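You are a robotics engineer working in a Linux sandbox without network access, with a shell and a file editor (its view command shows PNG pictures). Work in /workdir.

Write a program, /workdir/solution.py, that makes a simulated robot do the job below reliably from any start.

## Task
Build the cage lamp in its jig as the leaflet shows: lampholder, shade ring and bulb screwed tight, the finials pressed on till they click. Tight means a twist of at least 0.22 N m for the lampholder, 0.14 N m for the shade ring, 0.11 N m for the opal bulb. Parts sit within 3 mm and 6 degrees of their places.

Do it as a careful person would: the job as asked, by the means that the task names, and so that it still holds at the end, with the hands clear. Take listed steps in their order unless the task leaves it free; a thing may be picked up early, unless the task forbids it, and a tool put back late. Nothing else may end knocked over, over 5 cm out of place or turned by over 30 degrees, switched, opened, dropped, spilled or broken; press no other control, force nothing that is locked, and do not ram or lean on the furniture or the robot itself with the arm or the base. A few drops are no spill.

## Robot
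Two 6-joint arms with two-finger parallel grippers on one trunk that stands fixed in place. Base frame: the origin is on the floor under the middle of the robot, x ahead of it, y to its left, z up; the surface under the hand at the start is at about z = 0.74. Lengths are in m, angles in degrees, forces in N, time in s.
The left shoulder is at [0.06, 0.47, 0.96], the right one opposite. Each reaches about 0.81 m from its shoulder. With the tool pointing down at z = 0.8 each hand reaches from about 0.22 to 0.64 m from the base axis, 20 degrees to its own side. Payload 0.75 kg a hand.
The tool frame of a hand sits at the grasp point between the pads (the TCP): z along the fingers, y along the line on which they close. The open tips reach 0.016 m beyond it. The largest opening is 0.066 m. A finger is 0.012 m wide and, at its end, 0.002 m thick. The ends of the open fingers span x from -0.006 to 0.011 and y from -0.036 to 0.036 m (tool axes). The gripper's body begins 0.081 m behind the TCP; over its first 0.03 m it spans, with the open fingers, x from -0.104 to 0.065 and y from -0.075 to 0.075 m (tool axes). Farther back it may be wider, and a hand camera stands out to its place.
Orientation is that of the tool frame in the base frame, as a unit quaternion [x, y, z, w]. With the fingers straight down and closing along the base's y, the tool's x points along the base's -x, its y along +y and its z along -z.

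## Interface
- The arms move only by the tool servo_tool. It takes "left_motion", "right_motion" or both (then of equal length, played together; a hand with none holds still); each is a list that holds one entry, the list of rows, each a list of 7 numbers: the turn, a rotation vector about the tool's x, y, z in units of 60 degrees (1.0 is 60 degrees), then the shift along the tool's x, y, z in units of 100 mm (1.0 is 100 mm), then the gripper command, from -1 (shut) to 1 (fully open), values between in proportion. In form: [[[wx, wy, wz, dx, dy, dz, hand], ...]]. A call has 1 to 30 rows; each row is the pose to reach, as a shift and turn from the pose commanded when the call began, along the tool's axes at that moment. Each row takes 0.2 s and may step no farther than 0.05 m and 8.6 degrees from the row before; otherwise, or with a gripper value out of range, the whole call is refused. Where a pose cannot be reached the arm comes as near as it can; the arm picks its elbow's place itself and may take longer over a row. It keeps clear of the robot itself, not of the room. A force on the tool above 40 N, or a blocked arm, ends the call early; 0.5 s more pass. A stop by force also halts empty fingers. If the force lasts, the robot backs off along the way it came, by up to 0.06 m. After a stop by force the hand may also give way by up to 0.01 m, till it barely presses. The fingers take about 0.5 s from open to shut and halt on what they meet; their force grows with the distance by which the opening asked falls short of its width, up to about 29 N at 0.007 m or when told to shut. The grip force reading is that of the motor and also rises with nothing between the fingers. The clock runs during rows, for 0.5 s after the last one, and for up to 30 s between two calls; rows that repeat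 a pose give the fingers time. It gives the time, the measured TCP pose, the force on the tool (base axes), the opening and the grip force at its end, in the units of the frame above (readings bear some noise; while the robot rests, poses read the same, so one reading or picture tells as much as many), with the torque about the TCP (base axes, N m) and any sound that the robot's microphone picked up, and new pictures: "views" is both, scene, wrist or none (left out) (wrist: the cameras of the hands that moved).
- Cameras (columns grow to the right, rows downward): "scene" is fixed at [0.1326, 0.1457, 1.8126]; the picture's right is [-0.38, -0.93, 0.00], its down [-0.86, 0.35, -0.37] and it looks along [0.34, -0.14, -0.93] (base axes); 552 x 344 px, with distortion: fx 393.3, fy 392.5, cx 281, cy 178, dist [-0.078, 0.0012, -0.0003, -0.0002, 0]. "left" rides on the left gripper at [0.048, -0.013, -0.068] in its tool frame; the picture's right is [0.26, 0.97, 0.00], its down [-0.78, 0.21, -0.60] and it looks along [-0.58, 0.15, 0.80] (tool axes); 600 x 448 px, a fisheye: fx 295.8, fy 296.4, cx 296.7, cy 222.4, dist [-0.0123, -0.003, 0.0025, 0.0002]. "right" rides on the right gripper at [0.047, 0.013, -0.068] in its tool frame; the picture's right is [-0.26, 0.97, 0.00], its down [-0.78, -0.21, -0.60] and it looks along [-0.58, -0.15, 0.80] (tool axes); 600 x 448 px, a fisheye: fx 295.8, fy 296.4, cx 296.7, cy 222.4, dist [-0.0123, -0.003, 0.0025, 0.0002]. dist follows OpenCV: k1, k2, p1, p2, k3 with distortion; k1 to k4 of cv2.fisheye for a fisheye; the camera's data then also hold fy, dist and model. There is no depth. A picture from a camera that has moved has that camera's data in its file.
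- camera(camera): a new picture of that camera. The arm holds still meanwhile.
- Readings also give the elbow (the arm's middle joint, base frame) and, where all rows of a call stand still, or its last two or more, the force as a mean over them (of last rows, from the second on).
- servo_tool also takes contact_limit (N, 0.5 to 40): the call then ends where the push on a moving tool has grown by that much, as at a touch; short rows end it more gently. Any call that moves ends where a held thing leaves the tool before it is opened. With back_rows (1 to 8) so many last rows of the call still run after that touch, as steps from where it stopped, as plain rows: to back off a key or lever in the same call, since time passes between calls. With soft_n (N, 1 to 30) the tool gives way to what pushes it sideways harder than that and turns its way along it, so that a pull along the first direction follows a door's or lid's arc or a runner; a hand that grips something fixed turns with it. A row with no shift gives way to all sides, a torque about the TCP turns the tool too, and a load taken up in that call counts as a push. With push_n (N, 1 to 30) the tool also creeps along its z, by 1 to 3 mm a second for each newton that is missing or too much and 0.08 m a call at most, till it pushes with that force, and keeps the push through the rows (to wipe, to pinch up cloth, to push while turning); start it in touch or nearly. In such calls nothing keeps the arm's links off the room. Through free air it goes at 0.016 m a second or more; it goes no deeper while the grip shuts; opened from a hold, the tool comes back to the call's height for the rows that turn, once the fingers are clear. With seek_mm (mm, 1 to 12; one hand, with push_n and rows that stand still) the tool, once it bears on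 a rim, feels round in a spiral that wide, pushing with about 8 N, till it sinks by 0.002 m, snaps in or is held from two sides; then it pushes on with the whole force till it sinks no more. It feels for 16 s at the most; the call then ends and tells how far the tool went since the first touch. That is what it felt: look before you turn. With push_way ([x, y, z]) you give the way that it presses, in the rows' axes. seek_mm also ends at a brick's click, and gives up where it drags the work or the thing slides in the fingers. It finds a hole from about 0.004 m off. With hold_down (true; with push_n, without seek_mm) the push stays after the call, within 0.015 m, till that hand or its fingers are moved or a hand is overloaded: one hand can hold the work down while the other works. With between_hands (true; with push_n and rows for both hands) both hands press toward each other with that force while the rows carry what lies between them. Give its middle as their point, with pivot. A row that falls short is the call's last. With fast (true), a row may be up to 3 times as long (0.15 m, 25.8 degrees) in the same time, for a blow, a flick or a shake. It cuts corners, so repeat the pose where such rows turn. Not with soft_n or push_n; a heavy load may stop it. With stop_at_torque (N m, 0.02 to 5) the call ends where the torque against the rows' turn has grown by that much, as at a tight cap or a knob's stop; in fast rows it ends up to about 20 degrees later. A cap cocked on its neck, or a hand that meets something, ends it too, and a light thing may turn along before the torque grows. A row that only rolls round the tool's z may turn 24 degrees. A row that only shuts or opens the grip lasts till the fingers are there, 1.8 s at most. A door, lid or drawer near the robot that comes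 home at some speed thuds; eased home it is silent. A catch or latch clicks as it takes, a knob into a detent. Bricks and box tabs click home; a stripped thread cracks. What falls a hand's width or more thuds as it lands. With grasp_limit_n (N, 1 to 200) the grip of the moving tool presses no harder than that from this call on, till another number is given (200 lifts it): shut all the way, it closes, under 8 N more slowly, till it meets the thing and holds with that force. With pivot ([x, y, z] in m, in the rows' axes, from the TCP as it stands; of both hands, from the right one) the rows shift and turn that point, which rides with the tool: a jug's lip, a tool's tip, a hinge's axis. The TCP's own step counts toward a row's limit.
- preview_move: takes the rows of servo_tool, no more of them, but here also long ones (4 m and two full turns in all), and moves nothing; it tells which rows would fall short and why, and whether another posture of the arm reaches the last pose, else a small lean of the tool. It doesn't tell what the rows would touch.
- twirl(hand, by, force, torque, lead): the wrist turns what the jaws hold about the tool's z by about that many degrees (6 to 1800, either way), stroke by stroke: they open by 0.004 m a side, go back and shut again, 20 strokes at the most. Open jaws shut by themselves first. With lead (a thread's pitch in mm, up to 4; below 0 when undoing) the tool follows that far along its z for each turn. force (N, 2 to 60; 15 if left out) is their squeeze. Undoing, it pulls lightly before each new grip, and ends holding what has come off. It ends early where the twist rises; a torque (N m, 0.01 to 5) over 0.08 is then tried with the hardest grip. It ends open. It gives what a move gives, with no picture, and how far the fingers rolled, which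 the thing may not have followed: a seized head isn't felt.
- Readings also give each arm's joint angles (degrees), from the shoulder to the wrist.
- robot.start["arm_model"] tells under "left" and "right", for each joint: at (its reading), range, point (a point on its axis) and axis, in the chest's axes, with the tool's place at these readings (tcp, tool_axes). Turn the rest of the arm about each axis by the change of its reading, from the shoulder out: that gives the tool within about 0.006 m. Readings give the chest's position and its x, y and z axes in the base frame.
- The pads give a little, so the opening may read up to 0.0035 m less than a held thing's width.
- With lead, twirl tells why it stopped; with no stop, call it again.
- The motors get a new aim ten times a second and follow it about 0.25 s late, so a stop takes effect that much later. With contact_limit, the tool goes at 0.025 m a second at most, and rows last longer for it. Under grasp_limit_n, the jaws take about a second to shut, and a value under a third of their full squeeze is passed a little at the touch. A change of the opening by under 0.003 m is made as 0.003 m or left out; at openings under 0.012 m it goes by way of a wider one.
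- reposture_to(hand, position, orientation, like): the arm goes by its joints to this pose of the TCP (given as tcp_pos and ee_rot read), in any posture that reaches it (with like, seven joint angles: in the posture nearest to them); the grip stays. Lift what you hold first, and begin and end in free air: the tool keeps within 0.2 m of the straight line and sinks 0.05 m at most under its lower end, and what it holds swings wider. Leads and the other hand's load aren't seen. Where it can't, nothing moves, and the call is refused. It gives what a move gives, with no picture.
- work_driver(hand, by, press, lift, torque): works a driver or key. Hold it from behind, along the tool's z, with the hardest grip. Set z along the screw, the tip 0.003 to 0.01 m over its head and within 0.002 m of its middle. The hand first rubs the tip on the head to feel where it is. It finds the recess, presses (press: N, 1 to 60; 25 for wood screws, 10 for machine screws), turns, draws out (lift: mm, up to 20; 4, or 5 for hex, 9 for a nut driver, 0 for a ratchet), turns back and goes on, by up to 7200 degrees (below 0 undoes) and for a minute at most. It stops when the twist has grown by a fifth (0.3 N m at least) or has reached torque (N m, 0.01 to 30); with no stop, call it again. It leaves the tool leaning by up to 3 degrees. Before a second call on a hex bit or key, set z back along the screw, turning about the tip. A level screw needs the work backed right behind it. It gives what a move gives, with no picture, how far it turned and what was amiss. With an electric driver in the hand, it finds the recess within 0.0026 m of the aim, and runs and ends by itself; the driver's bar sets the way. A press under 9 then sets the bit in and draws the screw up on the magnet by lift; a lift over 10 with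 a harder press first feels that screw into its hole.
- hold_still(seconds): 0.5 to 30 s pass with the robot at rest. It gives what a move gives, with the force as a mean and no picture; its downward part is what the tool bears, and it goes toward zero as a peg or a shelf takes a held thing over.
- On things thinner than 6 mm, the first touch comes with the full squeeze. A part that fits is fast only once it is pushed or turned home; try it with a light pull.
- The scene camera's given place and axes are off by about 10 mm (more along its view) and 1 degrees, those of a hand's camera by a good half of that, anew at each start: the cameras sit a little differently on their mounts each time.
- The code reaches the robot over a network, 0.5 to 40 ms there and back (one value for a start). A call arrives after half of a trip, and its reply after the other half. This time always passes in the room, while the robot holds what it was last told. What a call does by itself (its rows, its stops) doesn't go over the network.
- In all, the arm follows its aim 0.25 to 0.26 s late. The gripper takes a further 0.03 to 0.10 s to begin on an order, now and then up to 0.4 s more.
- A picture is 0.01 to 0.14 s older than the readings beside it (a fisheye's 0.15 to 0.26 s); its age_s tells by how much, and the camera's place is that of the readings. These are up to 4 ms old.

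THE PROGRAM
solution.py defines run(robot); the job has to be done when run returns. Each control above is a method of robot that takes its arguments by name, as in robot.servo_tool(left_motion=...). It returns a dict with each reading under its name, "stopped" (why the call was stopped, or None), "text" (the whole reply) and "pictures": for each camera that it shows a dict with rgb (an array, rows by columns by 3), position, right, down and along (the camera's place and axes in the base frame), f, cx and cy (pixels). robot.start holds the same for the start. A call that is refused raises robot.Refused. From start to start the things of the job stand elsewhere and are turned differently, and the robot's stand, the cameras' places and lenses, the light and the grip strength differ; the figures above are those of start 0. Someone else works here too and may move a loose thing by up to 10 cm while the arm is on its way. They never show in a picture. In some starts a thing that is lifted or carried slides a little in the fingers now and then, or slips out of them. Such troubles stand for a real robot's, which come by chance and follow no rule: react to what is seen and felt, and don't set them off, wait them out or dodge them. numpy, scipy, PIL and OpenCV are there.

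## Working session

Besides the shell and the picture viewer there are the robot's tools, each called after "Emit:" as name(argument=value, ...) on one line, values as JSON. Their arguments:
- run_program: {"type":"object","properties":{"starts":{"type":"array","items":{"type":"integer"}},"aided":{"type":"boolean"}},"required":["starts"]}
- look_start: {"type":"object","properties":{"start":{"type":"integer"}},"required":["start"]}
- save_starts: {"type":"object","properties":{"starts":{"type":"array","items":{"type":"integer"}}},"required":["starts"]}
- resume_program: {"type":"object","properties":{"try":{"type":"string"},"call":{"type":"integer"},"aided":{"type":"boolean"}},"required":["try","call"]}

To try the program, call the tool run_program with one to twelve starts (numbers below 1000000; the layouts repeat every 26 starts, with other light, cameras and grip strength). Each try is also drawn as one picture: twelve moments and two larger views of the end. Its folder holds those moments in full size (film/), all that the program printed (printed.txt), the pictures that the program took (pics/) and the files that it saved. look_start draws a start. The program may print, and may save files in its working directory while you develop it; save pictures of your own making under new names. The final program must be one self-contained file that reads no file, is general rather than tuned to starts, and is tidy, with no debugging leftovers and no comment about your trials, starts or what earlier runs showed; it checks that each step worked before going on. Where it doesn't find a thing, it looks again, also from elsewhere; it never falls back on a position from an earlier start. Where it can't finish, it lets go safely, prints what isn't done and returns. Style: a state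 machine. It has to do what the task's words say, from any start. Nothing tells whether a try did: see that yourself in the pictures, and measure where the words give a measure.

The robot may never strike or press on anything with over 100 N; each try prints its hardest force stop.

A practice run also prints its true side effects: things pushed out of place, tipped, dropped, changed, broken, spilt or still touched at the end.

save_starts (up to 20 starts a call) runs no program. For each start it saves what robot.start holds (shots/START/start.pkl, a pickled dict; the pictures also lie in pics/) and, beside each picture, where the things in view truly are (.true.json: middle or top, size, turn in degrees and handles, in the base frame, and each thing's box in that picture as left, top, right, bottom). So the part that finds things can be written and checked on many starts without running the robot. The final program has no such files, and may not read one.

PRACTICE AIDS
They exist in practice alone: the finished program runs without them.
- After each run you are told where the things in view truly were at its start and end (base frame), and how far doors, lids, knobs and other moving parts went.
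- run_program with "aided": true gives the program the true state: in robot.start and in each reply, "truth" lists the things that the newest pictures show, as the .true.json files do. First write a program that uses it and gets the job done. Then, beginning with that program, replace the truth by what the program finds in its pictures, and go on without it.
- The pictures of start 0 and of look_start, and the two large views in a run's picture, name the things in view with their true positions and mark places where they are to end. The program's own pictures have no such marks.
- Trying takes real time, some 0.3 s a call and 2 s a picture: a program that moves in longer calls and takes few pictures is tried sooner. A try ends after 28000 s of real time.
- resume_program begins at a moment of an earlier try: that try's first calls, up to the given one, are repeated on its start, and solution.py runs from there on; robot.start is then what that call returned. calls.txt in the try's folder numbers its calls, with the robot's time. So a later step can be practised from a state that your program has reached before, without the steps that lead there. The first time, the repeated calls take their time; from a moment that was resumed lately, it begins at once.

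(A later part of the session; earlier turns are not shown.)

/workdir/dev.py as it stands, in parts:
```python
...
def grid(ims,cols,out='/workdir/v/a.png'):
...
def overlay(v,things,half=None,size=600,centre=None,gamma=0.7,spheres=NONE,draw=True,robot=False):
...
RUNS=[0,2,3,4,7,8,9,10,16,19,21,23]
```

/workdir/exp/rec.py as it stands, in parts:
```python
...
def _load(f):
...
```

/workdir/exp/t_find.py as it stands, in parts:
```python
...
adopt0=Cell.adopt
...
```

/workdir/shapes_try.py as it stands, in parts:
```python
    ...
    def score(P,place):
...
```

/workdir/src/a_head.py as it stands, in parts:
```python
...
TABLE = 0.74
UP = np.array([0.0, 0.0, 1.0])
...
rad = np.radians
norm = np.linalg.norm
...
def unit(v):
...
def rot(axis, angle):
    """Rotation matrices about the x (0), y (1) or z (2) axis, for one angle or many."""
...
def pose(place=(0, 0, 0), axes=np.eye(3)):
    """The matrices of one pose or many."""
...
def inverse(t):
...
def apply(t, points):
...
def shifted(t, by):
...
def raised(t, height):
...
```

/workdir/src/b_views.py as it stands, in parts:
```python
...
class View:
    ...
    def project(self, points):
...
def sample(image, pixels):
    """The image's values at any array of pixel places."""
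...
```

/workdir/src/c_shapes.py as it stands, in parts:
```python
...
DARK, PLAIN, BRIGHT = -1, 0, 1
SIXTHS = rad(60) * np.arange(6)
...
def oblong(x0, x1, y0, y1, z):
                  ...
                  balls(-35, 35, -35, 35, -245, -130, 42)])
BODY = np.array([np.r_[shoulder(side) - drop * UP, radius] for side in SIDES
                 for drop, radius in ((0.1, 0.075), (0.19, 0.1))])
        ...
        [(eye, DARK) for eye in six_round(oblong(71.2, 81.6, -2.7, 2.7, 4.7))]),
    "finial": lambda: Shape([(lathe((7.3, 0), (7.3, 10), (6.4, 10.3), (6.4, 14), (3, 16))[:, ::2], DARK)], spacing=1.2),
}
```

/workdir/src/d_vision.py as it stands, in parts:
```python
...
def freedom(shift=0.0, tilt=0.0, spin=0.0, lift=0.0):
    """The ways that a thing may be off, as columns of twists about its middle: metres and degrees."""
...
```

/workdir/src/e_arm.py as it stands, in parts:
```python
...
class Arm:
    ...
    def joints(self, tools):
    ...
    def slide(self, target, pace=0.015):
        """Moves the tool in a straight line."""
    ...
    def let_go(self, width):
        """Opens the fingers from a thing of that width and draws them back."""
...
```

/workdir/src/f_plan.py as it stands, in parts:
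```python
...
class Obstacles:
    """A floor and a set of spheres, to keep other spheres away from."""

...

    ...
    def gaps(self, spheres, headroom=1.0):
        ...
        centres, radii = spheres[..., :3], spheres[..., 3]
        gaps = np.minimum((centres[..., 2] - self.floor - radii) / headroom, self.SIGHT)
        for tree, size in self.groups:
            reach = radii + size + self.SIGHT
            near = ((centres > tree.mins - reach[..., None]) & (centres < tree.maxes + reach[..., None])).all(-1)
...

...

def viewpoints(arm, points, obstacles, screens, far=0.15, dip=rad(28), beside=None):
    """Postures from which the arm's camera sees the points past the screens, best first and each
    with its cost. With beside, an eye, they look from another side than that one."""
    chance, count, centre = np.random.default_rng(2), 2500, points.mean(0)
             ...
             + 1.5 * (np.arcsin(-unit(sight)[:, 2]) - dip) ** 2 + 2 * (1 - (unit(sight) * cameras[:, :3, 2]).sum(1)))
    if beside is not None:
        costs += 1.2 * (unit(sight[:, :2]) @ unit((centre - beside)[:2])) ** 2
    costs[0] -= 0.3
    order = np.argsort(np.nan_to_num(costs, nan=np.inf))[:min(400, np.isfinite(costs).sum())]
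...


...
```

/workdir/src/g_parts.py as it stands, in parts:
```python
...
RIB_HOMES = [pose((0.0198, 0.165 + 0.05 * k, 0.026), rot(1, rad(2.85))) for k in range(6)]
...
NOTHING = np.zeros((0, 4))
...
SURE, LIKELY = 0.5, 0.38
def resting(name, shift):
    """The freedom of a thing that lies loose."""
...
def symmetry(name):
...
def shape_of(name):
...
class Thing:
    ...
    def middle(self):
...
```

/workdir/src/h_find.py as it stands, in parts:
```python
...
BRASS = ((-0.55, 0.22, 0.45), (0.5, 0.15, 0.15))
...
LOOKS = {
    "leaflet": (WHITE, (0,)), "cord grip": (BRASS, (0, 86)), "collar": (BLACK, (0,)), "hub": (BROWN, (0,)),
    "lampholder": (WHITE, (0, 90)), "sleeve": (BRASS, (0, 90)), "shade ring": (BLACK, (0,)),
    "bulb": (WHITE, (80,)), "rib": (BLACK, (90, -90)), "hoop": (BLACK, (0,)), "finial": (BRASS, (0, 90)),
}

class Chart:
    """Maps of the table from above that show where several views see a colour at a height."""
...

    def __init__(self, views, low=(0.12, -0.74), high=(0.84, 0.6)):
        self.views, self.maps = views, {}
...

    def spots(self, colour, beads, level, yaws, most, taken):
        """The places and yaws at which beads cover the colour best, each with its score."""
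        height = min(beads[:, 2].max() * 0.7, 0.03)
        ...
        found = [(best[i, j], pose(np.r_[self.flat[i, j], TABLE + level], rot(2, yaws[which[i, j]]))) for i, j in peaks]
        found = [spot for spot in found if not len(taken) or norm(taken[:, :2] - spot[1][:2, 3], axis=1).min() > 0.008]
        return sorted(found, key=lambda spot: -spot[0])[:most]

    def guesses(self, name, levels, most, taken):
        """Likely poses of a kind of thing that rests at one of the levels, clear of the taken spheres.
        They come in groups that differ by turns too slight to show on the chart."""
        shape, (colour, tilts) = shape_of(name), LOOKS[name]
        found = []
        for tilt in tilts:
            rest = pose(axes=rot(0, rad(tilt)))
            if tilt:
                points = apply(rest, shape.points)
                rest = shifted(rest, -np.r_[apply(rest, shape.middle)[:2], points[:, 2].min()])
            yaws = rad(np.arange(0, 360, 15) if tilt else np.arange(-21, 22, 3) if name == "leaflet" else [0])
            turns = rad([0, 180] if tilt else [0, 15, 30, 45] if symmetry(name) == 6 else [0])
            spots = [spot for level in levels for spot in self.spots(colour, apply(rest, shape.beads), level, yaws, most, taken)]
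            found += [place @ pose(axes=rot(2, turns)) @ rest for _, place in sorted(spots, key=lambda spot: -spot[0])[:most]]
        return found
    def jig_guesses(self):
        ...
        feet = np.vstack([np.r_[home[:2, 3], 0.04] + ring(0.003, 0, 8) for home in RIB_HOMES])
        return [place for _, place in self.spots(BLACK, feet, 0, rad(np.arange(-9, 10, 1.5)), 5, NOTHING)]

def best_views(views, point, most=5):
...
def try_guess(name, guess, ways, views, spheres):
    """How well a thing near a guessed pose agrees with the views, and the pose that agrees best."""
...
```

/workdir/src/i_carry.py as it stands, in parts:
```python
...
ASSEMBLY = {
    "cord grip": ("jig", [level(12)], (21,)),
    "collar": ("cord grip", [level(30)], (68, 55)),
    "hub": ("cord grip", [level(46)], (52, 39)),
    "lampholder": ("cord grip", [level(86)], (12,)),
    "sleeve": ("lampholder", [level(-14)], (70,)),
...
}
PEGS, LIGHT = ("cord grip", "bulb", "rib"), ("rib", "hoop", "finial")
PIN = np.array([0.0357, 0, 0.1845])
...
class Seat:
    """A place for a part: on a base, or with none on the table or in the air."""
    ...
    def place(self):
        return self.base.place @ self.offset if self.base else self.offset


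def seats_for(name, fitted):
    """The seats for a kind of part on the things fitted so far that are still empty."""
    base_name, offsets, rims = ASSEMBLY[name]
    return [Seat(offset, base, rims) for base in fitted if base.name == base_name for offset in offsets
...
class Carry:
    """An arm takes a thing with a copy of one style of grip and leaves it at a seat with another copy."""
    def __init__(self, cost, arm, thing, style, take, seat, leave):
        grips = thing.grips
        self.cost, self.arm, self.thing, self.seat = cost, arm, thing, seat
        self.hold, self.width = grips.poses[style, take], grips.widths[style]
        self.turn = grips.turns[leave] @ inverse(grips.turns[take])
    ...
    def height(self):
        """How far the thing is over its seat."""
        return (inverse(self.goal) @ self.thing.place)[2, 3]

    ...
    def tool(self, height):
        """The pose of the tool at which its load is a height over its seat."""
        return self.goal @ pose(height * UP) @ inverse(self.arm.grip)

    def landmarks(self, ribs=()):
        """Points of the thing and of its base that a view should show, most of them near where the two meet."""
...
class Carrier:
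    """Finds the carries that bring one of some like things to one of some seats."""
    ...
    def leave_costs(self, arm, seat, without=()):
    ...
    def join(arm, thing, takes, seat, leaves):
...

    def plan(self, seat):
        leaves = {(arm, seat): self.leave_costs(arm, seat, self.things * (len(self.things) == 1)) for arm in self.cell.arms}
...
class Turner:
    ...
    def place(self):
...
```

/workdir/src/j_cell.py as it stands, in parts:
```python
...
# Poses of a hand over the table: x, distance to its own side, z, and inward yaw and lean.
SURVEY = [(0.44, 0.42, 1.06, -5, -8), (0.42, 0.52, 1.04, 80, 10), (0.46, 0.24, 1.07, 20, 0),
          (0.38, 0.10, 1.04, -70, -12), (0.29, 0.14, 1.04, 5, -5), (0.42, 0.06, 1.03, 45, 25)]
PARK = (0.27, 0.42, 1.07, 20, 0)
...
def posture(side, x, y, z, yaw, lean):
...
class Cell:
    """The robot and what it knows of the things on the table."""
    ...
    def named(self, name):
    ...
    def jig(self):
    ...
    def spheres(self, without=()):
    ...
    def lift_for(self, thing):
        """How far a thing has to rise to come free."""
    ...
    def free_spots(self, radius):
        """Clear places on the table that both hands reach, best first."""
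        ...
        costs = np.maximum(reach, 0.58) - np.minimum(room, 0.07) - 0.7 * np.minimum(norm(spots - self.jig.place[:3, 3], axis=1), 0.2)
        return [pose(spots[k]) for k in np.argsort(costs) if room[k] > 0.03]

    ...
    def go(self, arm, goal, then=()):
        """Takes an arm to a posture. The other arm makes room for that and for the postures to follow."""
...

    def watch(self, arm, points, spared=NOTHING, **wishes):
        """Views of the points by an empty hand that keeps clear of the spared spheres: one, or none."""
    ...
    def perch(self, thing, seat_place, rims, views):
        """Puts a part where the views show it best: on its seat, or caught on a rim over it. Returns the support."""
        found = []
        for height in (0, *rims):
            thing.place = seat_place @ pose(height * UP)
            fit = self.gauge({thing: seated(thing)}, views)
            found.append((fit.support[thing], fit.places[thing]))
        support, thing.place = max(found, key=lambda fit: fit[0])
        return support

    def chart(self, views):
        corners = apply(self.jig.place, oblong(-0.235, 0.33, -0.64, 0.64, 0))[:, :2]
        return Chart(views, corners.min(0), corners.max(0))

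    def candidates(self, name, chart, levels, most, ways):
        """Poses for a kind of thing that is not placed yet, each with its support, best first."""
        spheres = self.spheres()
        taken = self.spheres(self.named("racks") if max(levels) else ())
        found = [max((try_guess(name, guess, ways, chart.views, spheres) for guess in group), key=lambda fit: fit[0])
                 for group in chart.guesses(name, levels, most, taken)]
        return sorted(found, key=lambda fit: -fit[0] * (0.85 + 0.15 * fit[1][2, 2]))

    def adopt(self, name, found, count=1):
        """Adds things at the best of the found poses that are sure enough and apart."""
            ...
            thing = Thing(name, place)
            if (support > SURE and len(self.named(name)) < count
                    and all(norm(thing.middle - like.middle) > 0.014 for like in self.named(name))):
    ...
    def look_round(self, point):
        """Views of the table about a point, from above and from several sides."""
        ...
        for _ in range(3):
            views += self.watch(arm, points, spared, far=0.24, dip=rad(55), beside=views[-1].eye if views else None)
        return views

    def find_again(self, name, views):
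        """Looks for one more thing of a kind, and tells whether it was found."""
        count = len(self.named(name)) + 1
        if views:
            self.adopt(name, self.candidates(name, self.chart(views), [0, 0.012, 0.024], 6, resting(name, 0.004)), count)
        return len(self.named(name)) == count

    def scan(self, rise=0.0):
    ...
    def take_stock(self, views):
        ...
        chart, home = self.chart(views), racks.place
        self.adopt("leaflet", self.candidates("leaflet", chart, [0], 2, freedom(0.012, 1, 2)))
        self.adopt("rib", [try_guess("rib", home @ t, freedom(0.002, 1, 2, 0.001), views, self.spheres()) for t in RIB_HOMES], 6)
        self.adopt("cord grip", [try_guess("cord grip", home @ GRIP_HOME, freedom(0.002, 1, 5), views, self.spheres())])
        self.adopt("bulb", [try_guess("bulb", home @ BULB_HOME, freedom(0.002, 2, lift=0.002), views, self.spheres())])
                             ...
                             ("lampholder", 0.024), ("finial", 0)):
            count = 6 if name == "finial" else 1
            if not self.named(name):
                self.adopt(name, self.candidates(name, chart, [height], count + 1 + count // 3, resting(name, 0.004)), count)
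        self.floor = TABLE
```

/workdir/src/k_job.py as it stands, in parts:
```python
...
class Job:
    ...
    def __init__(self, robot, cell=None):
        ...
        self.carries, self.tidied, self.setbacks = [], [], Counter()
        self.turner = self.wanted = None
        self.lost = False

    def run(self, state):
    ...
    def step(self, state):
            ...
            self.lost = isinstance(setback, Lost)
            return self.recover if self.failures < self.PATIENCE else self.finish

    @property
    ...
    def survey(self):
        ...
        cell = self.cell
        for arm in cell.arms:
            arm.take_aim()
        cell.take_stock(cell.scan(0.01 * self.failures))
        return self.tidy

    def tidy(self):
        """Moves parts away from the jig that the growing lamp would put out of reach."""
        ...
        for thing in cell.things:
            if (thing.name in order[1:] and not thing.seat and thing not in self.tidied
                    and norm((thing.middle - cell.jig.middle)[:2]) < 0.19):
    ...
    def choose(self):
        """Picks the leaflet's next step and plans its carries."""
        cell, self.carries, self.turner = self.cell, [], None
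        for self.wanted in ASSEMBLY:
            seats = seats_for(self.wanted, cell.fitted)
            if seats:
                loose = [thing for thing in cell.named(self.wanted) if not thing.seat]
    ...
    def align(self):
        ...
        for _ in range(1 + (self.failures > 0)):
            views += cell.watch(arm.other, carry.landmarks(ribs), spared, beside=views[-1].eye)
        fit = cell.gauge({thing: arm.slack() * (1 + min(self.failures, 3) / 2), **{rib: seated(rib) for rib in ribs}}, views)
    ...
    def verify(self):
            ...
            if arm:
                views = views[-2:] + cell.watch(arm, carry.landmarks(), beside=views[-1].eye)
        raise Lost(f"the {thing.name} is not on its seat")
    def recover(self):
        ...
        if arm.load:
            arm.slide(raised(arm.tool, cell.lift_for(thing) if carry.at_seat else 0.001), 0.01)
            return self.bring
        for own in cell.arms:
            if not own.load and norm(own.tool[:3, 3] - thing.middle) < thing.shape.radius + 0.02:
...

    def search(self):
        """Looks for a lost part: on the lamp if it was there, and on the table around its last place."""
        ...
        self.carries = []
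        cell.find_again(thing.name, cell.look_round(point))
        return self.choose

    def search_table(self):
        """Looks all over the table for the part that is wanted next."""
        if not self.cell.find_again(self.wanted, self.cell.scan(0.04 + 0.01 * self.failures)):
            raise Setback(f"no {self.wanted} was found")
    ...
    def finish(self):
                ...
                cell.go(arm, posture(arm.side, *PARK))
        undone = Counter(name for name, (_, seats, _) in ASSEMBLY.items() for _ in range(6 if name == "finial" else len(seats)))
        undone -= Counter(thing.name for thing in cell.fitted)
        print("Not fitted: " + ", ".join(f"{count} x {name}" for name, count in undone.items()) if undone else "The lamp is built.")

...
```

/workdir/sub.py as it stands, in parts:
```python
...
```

```bash
cd /workdir && export OMP_NUM_THREADS=1 && python - <<'P'
from sub import sub
sub('src/c_shapes.py',
 '(7.3, 0), (7.3, 10), (6.4, 10.3), (6.4, 14), (3, 16))[:, ::2], DARK)','(7.4, 0), (7.4, 9.5), (6.4, 14), (3, 16.2))[:, ::2], PLAIN)',
 'BODY = np.array(','SLAB = np.array([0.177, 0.837])  # The top front edge of what the arms stand on, as x and z.\nBODY = np.array(')
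sub('src/f_plan.py',
 '"""A floor and a set of spheres, to keep other spheres away from."""','"""A floor, the robot\'s slab and a set of spheres, to keep other spheres away from."""',
 '''        gaps = np.minimum((centres[..., 2] - self.floor - radii) / headroom, self.SIGHT)
''','''        gaps = np.minimum((centres[..., 2] - self.floor - radii) / headroom, self.SIGHT)
        gaps = np.minimum(gaps, norm(np.maximum(centres[..., ::2] - SLAB, 0), axis=-1) - radii)
''')
sub('src/f_plan.py',
 '''def viewpoints(arm, points, obstacles, screens, far=0.15, dip=rad(28), beside=None):''','''def viewpoints(arm, points, obstacles, screens, far=0.15, dip=rad(28), beside=()):''',
 '''with its cost. With beside, an eye, they look from another side than that one."""''','''with its cost. They look from other sides than the views beside."""''',
 '''    if beside is not None:
        costs += 1.2 * (unit(sight[:, :2]) @ unit((centre - beside)[:2])) ** 2
''','''    costs += 1.2 * np.max([(unit(sight[:, :2]) @ unit((centre - view.eye)[:2])) ** 2 for view in beside], 0, initial=0)
''')
sub('src/h_find.py',
 '''class Chart:''','''def rests(name):
    """The poses in which a kind of thing can rest on the origin: upright, on its side, or both."""
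    shape = shape_of(name)
    for tilt in LOOKS[name][1]:
        rest = pose(axes=rot(0, rad(tilt)))
        yield shifted(rest, -np.r_[apply(rest, shape.middle)[:2], apply(rest, shape.points)[:, 2].min()]) if tilt else rest


class Chart:''',
 '''    def spots(self, colour, beads, level, yaws, most, taken):
        """The places and yaws at which beads cover the colour best, each with its score."""''','''    def spots(self, colour, beads, level, yaws, most, allowed):
        """The allowed places and yaws at which beads cover the colour best, each with its score."""''',
 '''        found = [spot for spot in found if not len(taken) or norm(taken[:, :2] - spot[1][:2, 3], axis=1).min() > 0.008]
        return sorted(found, key=lambda spot: -spot[0])[:most]
''','''        return sorted((spot for spot in found if allowed(spot[1][:3, 3])), key=lambda spot: -spot[0])[:most]
''',
 '''    def guesses(self, name, levels, most, taken):
        """Likely poses of a kind of thing that rests at one of the levels, clear of the taken spheres.''','''    def guesses(self, name, levels, most, allowed):
        """Likely poses of a kind of thing that rests at an allowed place on one of the levels.''',
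 '''        shape, (colour, tilts) = shape_of(name), LOOKS[name]
        found = []
        for tilt in tilts:
            rest = pose(axes=rot(0, rad(tilt)))
            if tilt:
                points = apply(rest, shape.points)
                rest = shifted(rest, -np.r_[apply(rest, shape.middle)[:2], points[:, 2].min()])
            yaws = rad(np.arange(0, 360, 15) if tilt else np.arange(-21, 22, 3) if name == "leaflet" else [0])
            turns = rad([0, 180] if tilt else [0, 15, 30, 45] if symmetry(name) == 6 else [0])
            spots = [spot for level in levels for spot in self.spots(colour, apply(rest, shape.beads), level, yaws, most, taken)]
''','''        found = []
        for rest in rests(name):
            lying, beads = rest[2, 2] < 1, apply(rest, shape_of(name).beads)
            yaws = rad(np.arange(0, 360, 15) if lying else np.arange(-21, 22, 3) if name == "leaflet" else [0])
            turns = rad([0, 180] if lying else [0, 15, 30, 45] if symmetry(name) == 6 else [0])
            spots = [spot for level in levels for spot in self.spots(LOOKS[name][0], beads, level, yaws, most, allowed)]
''',
 'rad(np.arange(-9, 10, 1.5)), 5, NOTHING)]','rad(np.arange(-9, 10, 1.5)), 5, any)]',
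 'def __init__(self, views, low=(0.12, -0.74), high=(0.84, 0.6)):','def __init__(self, views, low, high):')
sub('src/j_cell.py',
 '''SURVEY = [(0.44, 0.42, 1.06, -5, -8), (0.42, 0.52, 1.04, 80, 10), (0.46, 0.24, 1.07, 20, 0),
          (0.38, 0.10, 1.04, -70, -12), (0.29, 0.14, 1.04, 5, -5), (0.42, 0.06, 1.03, 45, 25)]''',
 '''SURVEY = [(0.44, 0.42, 1.06, -5, -8), (0.42, 0.52, 1.04, 80, 10), (0.5, 0.39, 1.04, 50, -20), (0.46, 0.24, 1.07, 20, 0),
          (0.42, 0.25, 1.04, -25, -25), (0.38, 0.10, 1.04, -70, -12), (0.29, 0.14, 1.04, 5, -5), (0.42, 0.06, 1.03, 45, 25)]''',
 '''        return [pose(spots[k]) for k in np.argsort(costs) if room[k] > 0.03]''','''        return [pose(spots[k]) for k in np.argsort(costs) if room[k] > 0.03 and spots[k, 0] > SLAB[0] + 0.1]''',
 '''    def chart(self, views):
        corners = apply(self.jig.place, oblong(-0.235, 0.33, -0.64, 0.64, 0))[:, :2]
        return Chart(views, corners.min(0), corners.max(0))
''','''    def chart(self, views, near=None):
        """A chart of the whole table, or of its part near a point."""
        corners = apply(self.jig.place, oblong(-0.25, 0.33, -0.66, 0.66, 0))[:, :2]
        low, high = corners.min(0), corners.max(0)
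        return Chart(views, low, high) if near is None else Chart(views, *(np.clip(near[:2], low, high) + [[-0.2], [0.2]]))
''',
 '''        spheres = self.spheres()
        taken = self.spheres(self.named("racks") if max(levels) else ())
        found = [max((try_guess(name, guess, ways, chart.views, spheres) for guess in group), key=lambda fit: fit[0])
                 for group in chart.guesses(name, levels, most, taken)]
''','''        spheres, stands = self.spheres(), self.named("racks") + [self.jig]
        taken, under = cKDTree(self.spheres(stands)[:, :2]), cKDTree(np.vstack([t.spheres()[:, :2] for t in stands]))

        def allowed(point):
            on_stand = under.query(point[:2])[0] < (0.008 if point[2] < TABLE + 0.005 else 0.006 + shape_of(name).radius / 2)
            return taken.query(point[:2])[0] > 0.008 and on_stand == (point[2] > TABLE + 0.005)

        found = [max((try_guess(name, guess, ways, chart.views, spheres) for guess in group), key=lambda fit: fit[0])
                 for group in chart.guesses(name, levels, most, allowed)]
''',
 'beside=views[-1].eye if views else None)','beside=views)',
 '''    def find_again(self, name, views):
        """Looks for one more thing of a kind, and tells whether it was found."""
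        count = len(self.named(name)) + 1
        if views:
            self.adopt(name, self.candidates(name, self.chart(views), [0, 0.012, 0.024], 6, resting(name, 0.004)), count)
        return len(self.named(name)) == count
''','''    def find_more(self, name, views, near=None):
        """Looks for one more thing of a kind: near a point, or all over the table and then closer
        at doubtful places. Tells whether it was found."""
        count = len(self.named(name)) + 1
        found = self.candidates(name, self.chart(views, near), [0, 0.012, 0.024], 6, resting(name, 0.004)) if views else []
        self.adopt(name, found, count)
        doubtful = [place[:3, 3] for _, place in found[:2] if near is None]
        return len(self.named(name)) == count or any(self.find_more(name, self.look_round(spot), spot) for spot in doubtful)
''',
 '''            count = 6 if name == "finial" else 1
            if not self.named(name):
                self.adopt(name, self.candidates(name, chart, [height], count + 1 + count // 3, resting(name, 0.004)), count)
        self.floor = TABLE''','''            if not self.named(name):
                self.adopt(name, self.candidates(name, chart, [height], 2 + 4 * KIT[name] // 3, resting(name, 0.004)), KIT[name])
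        self.floor = TABLE
        for name in (KIT - Counter(thing.name for thing in self.things)).elements():
            self.find_more(name, views)''')
sub('src/i_carry.py',
 '''PEGS, LIGHT =''','''KIT = Counter({name: 6 if name in ("rib", "finial") else 1 for name in ASSEMBLY})
PEGS, LIGHT =''',
 '''        return self.base.place @ self.offset if self.base else self.offset
''','''        return self.base.place @ self.offset if self.base else self.offset

    @property
    def axis(self):
        return self.base.place[:3, 2] if self.base else UP
''',
 '''        self.cost, self.arm, self.thing, self.seat = cost, arm, thing, seat
''','''        self.cost, self.arm, self.thing, self.seat, self.style, self.take = cost, arm, thing, seat, style, take
''',
 '''        return (inverse(self.goal) @ self.thing.place)[2, 3]''','''        return (self.thing.place - self.goal)[:3, 3] @ self.seat.axis''',
 '''        return self.goal @ pose(height * UP) @ inverse(self.arm.grip)''','''        return shifted(self.goal @ inverse(self.arm.grip), height * self.seat.axis)''',
 '''    def plan(self, seat):''','''    def redirect(self, carry, seats):
        """The best carry to one of the seats with the grip that the arm has, as a list of one or none."""
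        options = [(self.leave_costs(carry.arm, seat, self.things)[carry.style], seat) for seat in seats]
        return [Carry(costs.min(), carry.arm, carry.thing, carry.style, carry.take, seat, costs.argmin())
                for costs, seat in sorted(options, key=lambda option: option[0].min())[:1] if np.isfinite(costs.min())]

    def put_down(self, carry):
        """A carry that leaves the held thing resting on the table."""
        thing = carry.thing
        rest = next(rests(thing.name))
        turns = pose(axes=rot(2, SIXTHS if rest[2, 2] < 1 else [0]))
        return self.redirect(carry, [Seat(spot @ t @ rest) for spot in self.cell.free_spots(thing.shape.radius)[:12:3] for t in turns])

    def plan(self, seat):''')
sub('src/k_job.py',
 '''        self.turner = self.wanted = None
        self.lost = False
''','''        self.wanted, self.turner, self.lost = next(iter(ASSEMBLY)), None, False
''',
 '''            return self.recover if self.failures < self.PATIENCE else self.finish
''','''            return self.recover if self.failures < self.PATIENCE + 3 else self.finish
''',
 '''(thing.name in order[1:] and''','''(thing.name in order[order.index(self.wanted) + 1:] and''',
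 '''        cell, self.carries, self.turner = self.cell, [], None
''','''        cell, self.carries, self.turner = self.cell, [], None
        if self.failures >= self.PATIENCE:
            return self.finish
''',
 'spared, beside=views[-1].eye)','spared, beside=views)',
 'carry.landmarks(), beside=views[-1].eye)','carry.landmarks(), beside=views[-1:])',
 '''            arm.slide(raised(arm.tool, cell.lift_for(thing) if carry.at_seat else 0.001), 0.01)
            return self.bring
''','''            arm.slide(raised(arm.tool, cell.lift_for(thing) if carry.at_seat else 0.001), 0.01)
            return self.bring if self.failures < 2 else self.replan
''',
 '''    def search(self):''','''    def replan(self):
        """Finds another way with the held part: to its seat, or to the table, from where it is taken anew."""
        carry, carrier = self.carry, Carrier(self.cell, [self.carry.thing])
        carry.arm.troubles.append(carry.arm.q)
        again = self.failures % 3 == 0 and carry.thing.name not in PEGS
        if again or self.failures >= self.PATIENCE:
            self.carries = carrier.put_down(carry) or self.carries
        elif len(self.carries) == 1 and carry.thing.round:
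            self.carries = carrier.redirect(carry, [carry.seat]) or self.carries
        return self.bring

    def search(self):''',
 '''        cell.find_again(thing.name, cell.look_round(point))
        return self.choose
''','''        cell.find_more(thing.name, cell.look_round(point), point)
        return self.tidy
''',
 'self.cell.find_again(self.wanted','self.cell.find_more(self.wanted',
 '''        undone = Counter(name for name, (_, seats, _) in ASSEMBLY.items() for _ in range(6 if name == "finial" else len(seats)))
        undone -= Counter(thing.name for thing in cell.fitted)
''','''        undone = KIT - Counter(thing.name for thing in cell.fitted)
''',
 '''        for arm in cell.arms:
            with suppress(Setback, cell.robot.Refused):
                cell.go(arm, posture(arm.side, *PARK))
''','''        for arm in cell.arms:
            with suppress(Setback, cell.robot.Refused):
                if arm.load:
                    cell.lay_down(arm)
                cell.go(arm, posture(arm.side, *PARK))
''')
sub('src/j_cell.py',
 '''    def watch(self''','''    def lay_down(self, arm):
        """Lowers the load to the table just as it hangs in the fingers, and lets it go."""
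        thing = arm.load
        drop = np.vstack([thing.spheres(), arm.spheres()])[:, 2].min() - TABLE - 0.005
        for spot in self.free_spots(thing.shape.radius)[:12:3]:
            tool = shifted(arm.tool, np.r_[spot[:2, 3] - thing.middle[:2], -drop])
            with suppress(Setback):
                self.go(arm, arm.joints(raised(tool, 0.02)))
                arm.slide(tool)
                return arm.let_go(arm.held)

    def watch(self''')
P
grep -n "beside" src/*.py; cat exp/t_find.py
```

```text
src/f_plan.py:95:def viewpoints(arm, points, obstacles, screens, far=0.15, dip=rad(28), beside=()):
src/f_plan.py:97:    with its cost. They look from other sides than the views beside."""
src/f_plan.py:109:    costs += 1.2 * np.max([(unit(sight[:, :2]) @ unit((centre - view.eye)[:2])) ** 2 for view in beside], 0, initial=0)
src/h_find.py:83:        """Likely poses of the jig, from the row of rib feet beside it."""
src/j_cell.py:177:            views += self.watch(arm, points, spared, far=0.24, dip=rad(55), beside=views)
src/k_job.py:136:            views += cell.watch(arm.other, carry.landmarks(ribs), spared, beside=views)
src/k_job.py:210:                views = views[-2:] + cell.watch(arm, carry.landmarks(), beside=views[-1:])
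from dev import *
NAMES={'cord grip':'cord grip','collar':'lamp collar','hub':'slotted hub','sleeve':'brass sleeve','hoop':'cage hoop','lampholder':'lampholder','shade ring':'shade ring','bulb':'opal bulb','finial':'brass finial','rib':'cage rib'}
adopt0=Cell.adopt
def adopt(s,name,found,count=1):
    out.append(name+' '+' '.join('%.2f%s'%(a,'L' if p[2,2]<.5 else '') for a,p in found)); adopt0(s,name,found,count)
Cell.adopt=adopt
for n in RUNS[int(sys.argv[1])::int(sys.argv[2])]:
    f,V=survey(n,False); t0=time.time(); out=[]
    c=Cell.__new__(Cell); c.arms=f.arms; c.things=[]; c.take_stock(V)
    T=truth(n); J=c.jig.place; r0=[t['centre'] for t in T if t['name']=='cage rib']
    print(n,'%.0fs'%(time.time()-t0),len(c.things),' | '.join(out))
    P=[];Q=[];N=[]
    for t in T:
        for th in c.things:
            if NAMES.get(th.name)==t['name'] and norm(th.middle-t['centre'])<.022: P.append(th.middle); Q.append(t['centre']); N.append(th.name)
    P,Q=np.array(P),np.array(Q); k=np.array([x not in('rib','hoop','bulb') for x in N]); a,b=P[k]-P[k].mean(0),Q[k]-Q[k].mean(0); yaw=np.arctan2((a[:,0]*b[:,1]-a[:,1]*b[:,0]).sum(),(a[:,:2]*b[:,:2]).sum())
    E=(P-P[k].mean(0))@rot(2,yaw).T+Q[k].mean(0)-Q
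    print('   ',len(T),len(N),' '.join('%s(%.0f,%.0f,%.0f)'%(x[:4],*e) for x,e in zip(N,E*1e3)))
    pickle.dump([(t.name,t.place) for t in c.things],open('shots/%d/found.pkl'%n,'wb'))
```

```bash
cd /workdir && export OMP_NUM_THREADS=1 && python - <<'P'
from sub import sub
sub('exp/t_find.py','from dev import *','import sys; sys.path.insert(0,"/workdir")\nfrom showfit import *\nfrom showfit import _load\nCell.look_round=lambda s,p: out.append("LOOKROUND") or []',
'for n in RUNS[int(sys.argv[1])::int(sys.argv[2])]:\n    f,V=survey(n,False); t0=time.time(); out=[]',
'''for n in range(26)[int(sys.argv[1])::int(sys.argv[2])]:
    F=sorted(glob.glob('/workdir/runs/*_start%d/survey*.pkl'%n))
    if n in RUNS: f,V=survey(n,False)
    elif F: d=_load(F[-1]); f,V=d['cell'],d['views']
    else: continue
    t0=time.time(); out=[]''')
P
(python exp/t_find.py 0 2 > v/f0.txt 2>&1 &) ; python exp/t_find.py 1 2 > v/f1.txt 2>&1; sleep 20; cat v/f0.txt v/f1.txt | grep -v '^   ' | sed -E 's/rib[^|]*\|//; s/leaflet[^|]*\|//' | cut -c1-330;  cat v/f0.txt v/f1.txt | grep '^   ' | cut -c1-12 | tr '\n' ' '
```

```text
0 16s 23 jig 0.84 0.29 0.29 0.28 0.24 |   cord grip 0.65 | bulb 0.21 | hub 0.93 | hoop 0.73 0.21 | collar 0.87 0.20 0.18 | shade ring 0.92 0.43 0.25 | sleeve 0.78 0.44L 0.24L 0.18 0.14L 0.09 | bulb 0.81L 0.31L 0.23L | lampholder 0.88 0.37L 0.21 | finial 0.89 0.88 0.85 0.83 0.79 0.78 0.84L 0.75L 0.74L 0.74L 0.73L 0.69L 0.49 0.44 
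2 14s 23 jig 0.81 0.27 0.26 0.25 0.24 |   cord grip 0.57 | bulb 0.23 | hub 0.84 | hoop 0.68 | collar 0.90 0.20 0.17 | shade ring 0.85 0.40 0.36 | sleeve 0.73 0.40L 0.19L 0.14L 0.12 0.11 | bulb 0.78L 0.27L 0.13L | lampholder 0.88 0.33L | finial 0.90 0.89 0.85 0.85 0.85 0.80 0.84L 0.78L 0.74L 0.73L 0.69L 0.69L 0.53 0.42 0.43L 0.36
4 15s 23 jig 0.74 0.26 0.24 0.21 0.21 |   cord grip 0.70 | bulb 0.18 | hub 0.86 | hoop 0.70 0.29 0.17 | collar 0.91 0.21 0.16 | shade ring 0.83 0.40 0.30 | sleeve 0.74 0.45L 0.28 0.32L 0.20L 0.08 | bulb 0.78L 0.20L 0.19L | lampholder 0.69 0.32 0.33L | finial 0.89 0.89 0.88 0.86 0.85 0.83 0.83L 0.78L 0.78L 0.76L 0.75L 0.70L 0.34 
6 13s 23 jig 0.80 0.29 0.27 0.26 0.26 |   cord grip 0.63 | bulb 0.22 | hub 0.92 0.25 | hoop 0.74 | collar 0.91 0.22 0.20 | shade ring 0.83 0.40 0.38 | sleeve 0.78 0.47L 0.20 0.20L 0.15 0.11L | bulb 0.77L 0.33L 0.28L | lampholder 0.88 0.41L 0.32L 0.31L | finial 0.89 0.88 0.84 0.80 0.78 0.76 0.79L 0.76L 0.76L 0.71L 0.69L 0.69L 0.5
8 15s 23 jig 0.83 0.33 0.30 0.29 0.27 |   cord grip 0.55 | bulb 0.19 | hub 0.89 | hoop 0.74 | collar 0.84 0.25 0.24 | shade ring 0.91 0.42 0.26 | sleeve 0.72 0.36L 0.26L 0.18 0.14 0.11L | bulb 0.85L 0.33L 0.24L | lampholder 0.87 0.47L 0.34L 0.29 0.26 0.28L | finial 0.90 0.85 0.81 0.80 0.78 0.74 0.79L 0.75L 0.73L 0.73L 0.68L 0.66
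10 13s 23 jig 0.83 0.30 0.28 0.25 0.22 |   cord grip 0.60 | bulb 0.21 | hub 0.90 | hoop 0.63 | collar 0.80 0.26 0.24 | shade ring 0.77 0.27 0.24 | sleeve 0.73 0.59L 0.16 0.16 0.16L 0.14L | bulb 0.80L 0.22L 0.14L | lampholder 0.76 0.30L 0.28L 0.15 0.16L | finial 0.89 0.89 0.82 0.82 0.82 0.82 0.78L 0.77L 0.77L 0.75L 0.73L 0.68L 0.
12 11s 23 jig 0.84 0.29 0.28 0.27 0.27 |   cord grip 0.52 | bulb 0.18 | hub 0.88 | hoop 0.65 | collar 0.95 0.33 0.23 | shade ring 0.84 0.45 0.29 | sleeve 0.69 0.43L 0.35 0.24 0.24L 0.09L | bulb 0.83L 0.41L 0.37L | lampholder 0.83 0.41L 0.28 0.32L 0.31L 0.24 | finial 0.88 0.87 0.87 0.84 0.79 0.76 0.77L 0.76L 0.75L 0.72L 0.71L 0.6
14 12s 23 jig 0.81 0.28 0.27 0.26 0.25 |   cord grip 0.64 | bulb 0.23 | hub 0.86 | hoop 0.66 | collar 0.82 0.29 0.17 | shade ring 0.86 0.45 0.33 | sleeve 0.68 0.45L 0.17 0.12 0.14L 0.11L | bulb 0.76L 0.23L 0.18L | lampholder 0.74 0.38L 0.32L 0.29L 0.23 0.16 | finial 0.87 0.86 0.84 0.83 0.80 0.76 0.84L 0.80L 0.76L 0.76L 0.76L 0.7
16 13s 23 jig 0.78 0.32 0.28 0.25 0.24 |   cord grip 0.58 | bulb 0.15 | hub 0.84 | hoop 0.68 0.21 | collar 0.86 0.21 0.20 | shade ring 0.86 0.39 0.20 | sleeve 0.64 0.40L 0.23 0.26L 0.14 0.13L | bulb 0.74L 0.41L 0.18L | lampholder 0.84L 0.33 0.29 0.33L 0.24 0.24L | finial 0.87 0.86 0.81 0.80 0.80 0.77 0.79L 0.77L 0.75L 0.73L 0.72
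18 11s 23 jig 0.83 0.37 0.31 0.25 0.25 |   cord grip 0.65 | bulb 0.22 | hub 0.91 | hoop 0.69 0.19 | collar 0.96 0.41 0.36 | shade ring 0.94 0.49 0.26 | sleeve 0.72 0.42L 0.31L 0.22 0.24L 0.19 | bulb 0.83L 0.17L 0.17L | lampholder 0.86 0.40L 0.39L 0.31 0.26 0.28L | finial 0.89 0.86 0.84 0.83 0.82 0.73 0.78L 0.76L 0.75L 0.72L 0.71
20 12s 23 jig 0.79 0.28 0.24 0.23 0.23 |   cord grip 0.58 | bulb 0.19 | hub 0.78 | hoop 0.70 | collar 0.94 0.28 0.20 | shade ring 0.75 0.27 0.23 | sleeve 0.59 0.42L 0.36L 0.30 0.26 0.25L | bulb 0.71L 0.41L 0.11L | lampholder 0.82 0.39L 0.33L 0.32L 0.22 0.21 | finial 0.89 0.87 0.86 0.81 0.79 0.73 0.83L 0.79L 0.78L 0.76L 0.75L 0.7
22 11s 23 jig 0.76 0.28 0.26 0.25 0.21 |   cord grip 0.56 | bulb 0.19 | hub 0.80 | hoop 0.66 | collar 0.94 0.21 0.17 | shade ring 0.80 0.34 0.27 | sleeve 0.69 0.47L 0.15 0.14L 0.10 0.10L | bulb 0.74L 0.22L 0.13L | lampholder 0.86 0.40L 0.28L | finial 0.85 0.84 0.82 0.80 0.79 0.70 0.79L 0.75L 0.74L 0.70L 0.69L 0.56 0.63L 0.55L 0.
1 13s 23 jig 0.83 0.26 0.26 0.25 0.24 |   cord grip 0.69 | bulb 0.23 | hub 0.88 | hoop 0.70 | collar 0.89 0.14 0.08 | shade ring 0.87 0.33 0.30 | sleeve 0.71 0.43L 0.19 0.16L 0.15L 0.11 | bulb 0.86L 0.45L 0.39L | lampholder 0.81 0.38L 0.27 | finial 0.84 0.83 0.81 0.80 0.80 0.79 0.77L 0.77L 0.75L 0.75L 0.74L 0.68L 0.55 0.47L 0.42
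3 14s 23 jig 0.75 0.38 0.28 0.26 0.20 |   cord grip 0.53 | bulb 0.15 | hub 0.81 | hoop 0.65 | collar 0.92 0.23 0.23 | shade ring 0.81 0.32 0.25 | sleeve 0.66 0.44L 0.15 0.14 0.15L 0.12L | bulb 0.74L 0.20L 0.13L | lampholder 0.83 0.33L 0.26L 0.16L | finial 0.88 0.87 0.87 0.82 0.78 0.73 0.78L 0.75L 0.74L 0.69L 0.68L 0.67L 0.32 0.3
5 13s 23 jig 0.86 0.26 0.25 0.23 0.22 |   cord grip 0.50 | bulb 0.20 | hub 0.82 | hoop 0.70 0.28 0.27 | collar 0.95 0.25 0.21 | shade ring 0.87 0.42 | sleeve 0.58 0.42L 0.39L 0.33L 0.26 0.16 | bulb 0.81L 0.39L 0.28L | lampholder 0.88 0.41L 0.34L 0.29 0.31L 0.21 | finial 0.94 0.90 0.88 0.88 0.87 0.85 0.87L 0.73 0.82L 0.80L 0.78L 
7 16s 23 jig 0.80 0.23 0.23 0.22 0.20 |   cord grip 0.64 | bulb 0.16 | hub 0.90 | hoop 0.72 0.19 0.16 | collar 0.94 0.19 0.12 | shade ring 0.88 0.35 | sleeve 0.83 0.64L 0.13 0.12 0.14L 0.12L | bulb 0.78L 0.18L 0.15L | lampholder 0.84 0.36L 0.23L 0.15 | finial 0.86 0.84 0.83 0.83 0.82 0.76 0.77L 0.75L 0.75L 0.74L 0.74L 0.74L 0.69
9 16s 23 jig 0.79 0.41 0.34 0.26 0.23 |   cord grip 0.65 | bulb 0.22 | hub 0.87 | hoop 0.71 0.14 | collar 0.95 0.33 0.27 | shade ring 0.87 0.39 0.26 | sleeve 0.83 0.65L 0.19L 0.13 0.11 0.11L | bulb 0.77L 0.20L 0.17L | lampholder 0.89L 0.40 0.38 0.35L 0.31L 0.20 | finial 0.88 0.87 0.87 0.87 0.85 0.81 0.85L 0.79L 0.77L 0.76L 0.74L
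11 13s 23 jig 0.80 0.28 0.25 0.24 0.24 |   cord grip 0.55 | bulb 0.20 | hub 0.84 | hoop 0.66 | collar 0.85 0.27 0.21 | shade ring 0.85 0.32 0.26 | sleeve 0.76 0.34L 0.19 0.17L 0.12 0.10L | bulb 0.74L 0.19L 0.14L | lampholder 0.80 0.33L 0.26L 0.18 0.18 0.17L | finial 0.89 0.84 0.84 0.79 0.78 0.78 0.80L 0.75L 0.75L 0.74L 0.71L 0.7
13 12s 23 jig 0.83 0.31 0.29 0.25 0.24 |   cord grip 0.68 | bulb 0.19 | hub 0.80 | hoop 0.72 | collar 0.90 0.22 0.21 | shade ring 0.87 0.40 0.33 | sleeve 0.77 0.46L 0.42L 0.33 0.18 0.19L | bulb 0.84L 0.41L 0.18L | lampholder 0.80 0.45L 0.33L 0.32L 0.23 | finial 0.87 0.86 0.83 0.80 0.80 0.75 0.79L 0.78L 0.77L 0.76L 0.74L 0.73L 0.
15 12s 23 jig 0.77 0.32 0.26 0.25 0.22 |   cord grip 0.65 | bulb 0.26 | hub 0.93 | hoop 0.72 | collar 0.87 0.18 0.18 | shade ring 0.87 0.42 0.29 | sleeve 0.74 0.49L 0.35L 0.28 0.13 0.15L | bulb 0.69L 0.47L 0.24L | lampholder 0.83 0.44L 0.37L 0.34L 0.28 0.22 | finial 0.87 0.85 0.84 0.83 0.80 0.78 0.82L 0.77L 0.76L 0.74L 0.73L 0.7
17 11s 23 jig 0.81 0.33 0.26 0.24 0.22 |   cord grip 0.65 | bulb 0.18 | hub 0.87 | hoop 0.68 0.20 | collar 0.89 0.25 0.14 | shade ring 0.86 0.43 | sleeve 0.71 0.48L 0.26 0.24L 0.22L 0.09 | bulb 0.81L 0.20L 0.20L | lampholder 0.83 0.37L 0.28 0.23 0.27L 0.14L | finial 0.89 0.87 0.87 0.85 0.84 0.82 0.84L 0.84L 0.79L 0.73L 0.72L 0.7
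19 11s 22 jig 0.79 0.35 0.28 0.27 0.23 |   cord grip 0.63 | bulb 0.66 | hub 0.92 | hoop 0.75 0.16 | collar 0.92 0.18 0.14 | shade ring 0.92 0.40 | sleeve 0.72 0.36L 0.18 0.20L 0.19L 0.13 | lampholder 0.83 0.41L 0.28 0.23 0.12L | finial 0.90 0.88 0.88 0.85 0.82 0.76 0.84L 0.83L 0.82L 0.76L 0.72L 0.67L 0.64L 0.53 0.49 0.48 0.48L 0
21 13s 23 jig 0.80 0.31 0.27 0.26 0.20 |   cord grip 0.68 | bulb 0.25 | hub 0.89 | hoop 0.72 0.25 0.17 | collar 0.94 0.12 0.12 | shade ring 0.90 0.37 0.32 | sleeve 0.78 0.56L 0.25 0.25L 0.11 0.09L | bulb 0.78L 0.28L 0.17L | lampholder 0.81 0.38L 0.27 0.20 | finial 0.85 0.85 0.85 0.81 0.81 0.78 0.79L 0.78L 0.74L 0.73L 0.73L 0.72L
23 12s 23 jig 0.79 0.27 0.26 0.24 0.23 |   cord grip 0.65 | bulb 0.22 | hub 0.89 | hoop 0.72 0.14 | collar 0.94 0.18 0.15 | shade ring 0.91 0.39 0.25 | sleeve 0.77 0.53L 0.18 0.20L 0.15 0.14L | bulb 0.82L 0.24L 0.21L | lampholder 0.91L 0.32 0.25 0.18 | finial 0.94 0.92 0.89 0.87 0.83 0.81 0.82L 0.81L 0.80L 0.78L 0.70L 0.69L 0.58
    16 16 co     16 16 co     16 16 co     16 16 co     16 16 co     16 16 co     16 16 co     16 16 co     16 16 co     16 16 co     16 16 co     16 16 co     16 16 co     16 16 co     16 16 co     16 16 co     16 16 co     16 16 co     16 16 co     16 16 co     16 16 co     16 16 co     16 16 co     16 16 co 
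```

```bash
cd /workdir && export OMP_NUM_THREADS=1 && grep '^19 ' v/f1.txt | cut -c1-200; cat > exp/t_ghost.py <<'P'
import sys; sys.path.insert(0,"/workdir")
from showfit import *
from showfit import _load
ims=[]
for n in (5,7,19,23,22):
    F=sorted(glob.glob('/workdir/runs/*_start%d/survey*.pkl'%n))
    if n in RUNS: f,V=survey(n,False)
    else: d=_load(F[-1]); f,V=d['cell'],d['views']
    c=Cell.__new__(Cell); c.arms=f.arms; c.things=[]; c.look_round=lambda p:[]; c.take_stock(V)
    real=c.named('finial'); ch=c.chart(V)
    G=c.candidates('finial',ch,[0,.012,.024],6,resting('finial',.004))
    def col(p):
        m=apply(p,shape_of('finial').middle); o=[]
        for v in best_views(V,m):
            px=v.project(apply(p,shape_of('finial').beads)); off=(sample(v.tint,px)-BRASS[0])/BRASS[1]; o.append(np.exp(-.5*(off**2).sum(1)).mean())
        return np.mean(o)
    print(n,'real',' '.join('%.2f'%col(t.place) for t in real),'ghost',' '.join('%.2f/%.2f%s'%(s,col(p),'L'*(p[2,2]<.5)) for s,p in G[:6]))
    for s,p in G[:2]: ims+=[overlay(v,[Thing('finial',p)],size=200,half=30) for v in (best_views(V,p[:3,3])*3)[:3]]
grid(ims,6)
P
python exp/t_ghost.py
```

```text
19 11s 22 jig 0.79 0.35 0.28 0.27 0.23 | leaflet 0.31 0.16 | rib 0.86 0.85 0.85 0.82 0.81 0.82 | cord grip 0.63 | bulb 0.66 | hub 0.92 | hoop 0.75 0.16 | collar 0.92 0.18 0.14 | shade ring 0.92 0.40 |Traceback (most recent call last):
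  File "/workdir/exp/t_ghost.py", line 17, in <module>
    print(n,'real',' '.join('%.2f'%col(t.place) for t in real),'ghost',' '.join('%.2f/%.2f%s'%(s,col(p),'L'*(p[2,2]<.5)) for s,p in G[:6]))
                                                                       ~~~~~~~~^^^^^^^^^^^^^^^^^^^^^^^^^^^^^^^^^^^^^^^^^^^^^^^^^^^^^^^^^^^
  File "/workdir/exp/t_ghost.py", line 17, in <genexpr>
    print(n,'real',' '.join('%.2f'%col(t.place) for t in real),'ghost',' '.join('%.2f/%.2f%s'%(s,col(p),'L'*(p[2,2]<.5)) for s,p in G[:6]))
                                                                                                        ~~~^^~~~~~~~~~~
TypeError: can't multiply sequence by non-int of type 'numpy.bool'
```

View /workdir/v/a.png

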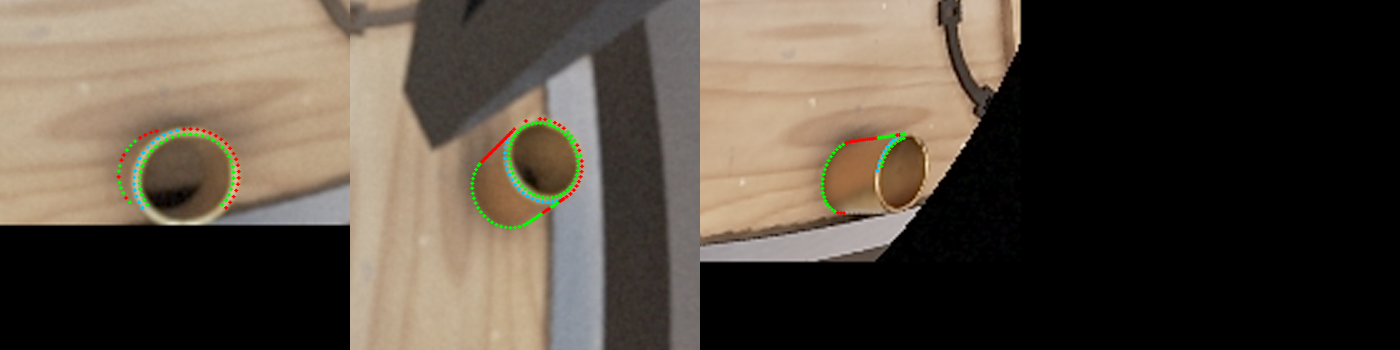

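```bash
cd /workdir && export OMP_NUM_THREADS=1 && grep -o 'leaflet [0-9. ]*' v/f0.txt v/f1.txt | cut -d' ' -f2 | sort | tr '\n' ' '; python - <<'P'
from sub import sub
sub('src/j_cell.py','def adopt(self, name, found, count=1):','def adopt(self, name, found, count=1, least=SURE):','(support > SURE and len','(support > least and len',
 'freedom(0.012, 1, 2)))','freedom(0.012, 1, 2)), least=0)',
 'for t in RIB_HOMES], 6)','for t in RIB_HOMES], 6, LIKELY)',
 'freedom(0.002, 1, 5), views, self.spheres())])','freedom(0.002, 1, 5), views, self.spheres())], 1, LIKELY)')
sub('exp/t_ghost.py',"'L'*(p[2,2]<.5)","'L'*int(p[2,2]<.5)")
sub('exp/t_find.py','def adopt(s,name,found,count=1):','def adopt(s,name,found,*a,**k):','adopt0(s,name,found,count)','adopt0(s,name,found,*a,**k)')
P
python exp/t_ghost.py
```

```text
0.31 0.71 0.72 0.73 0.74 0.74 0.75 0.75 0.75 0.76 0.77 0.77 0.77 0.78 0.78 0.78 0.78 0.79 0.79 0.80 0.80 0.82 0.85 0.86 5 real 0.46 0.51 0.44 0.50 0.47 0.54 ghost 0.73/0.08 0.64/0.07L 0.53/0.20 0.61/0.26L 0.51/0.26 0.45/0.31
7 real 0.50 0.48 0.56 0.49 0.39 0.46 ghost 0.78/0.20L 0.65/0.32 0.59/0.16 0.57/0.24 0.56/0.36L 0.49/0.19L
19 real 0.48 0.49 0.48 0.51 0.44 0.45 ghost 0.64/0.29L 0.53/0.29 0.49/0.12L 0.35/0.10 0.34/0.15 0.39/0.17L
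23 real 0.58 0.50 0.46 0.46 0.51 0.49 ghost 0.68/0.19L 0.54/0.22 0.53/0.24 0.60/0.21L 0.45/0.33 0.38/0.14
22 real 0.51 0.55 0.50 0.45 0.46 0.43 ghost 0.69/0.14L 0.56/0.11 0.55/0.19 0.55/0.10L 0.42/0.22 0.37/0.37
```

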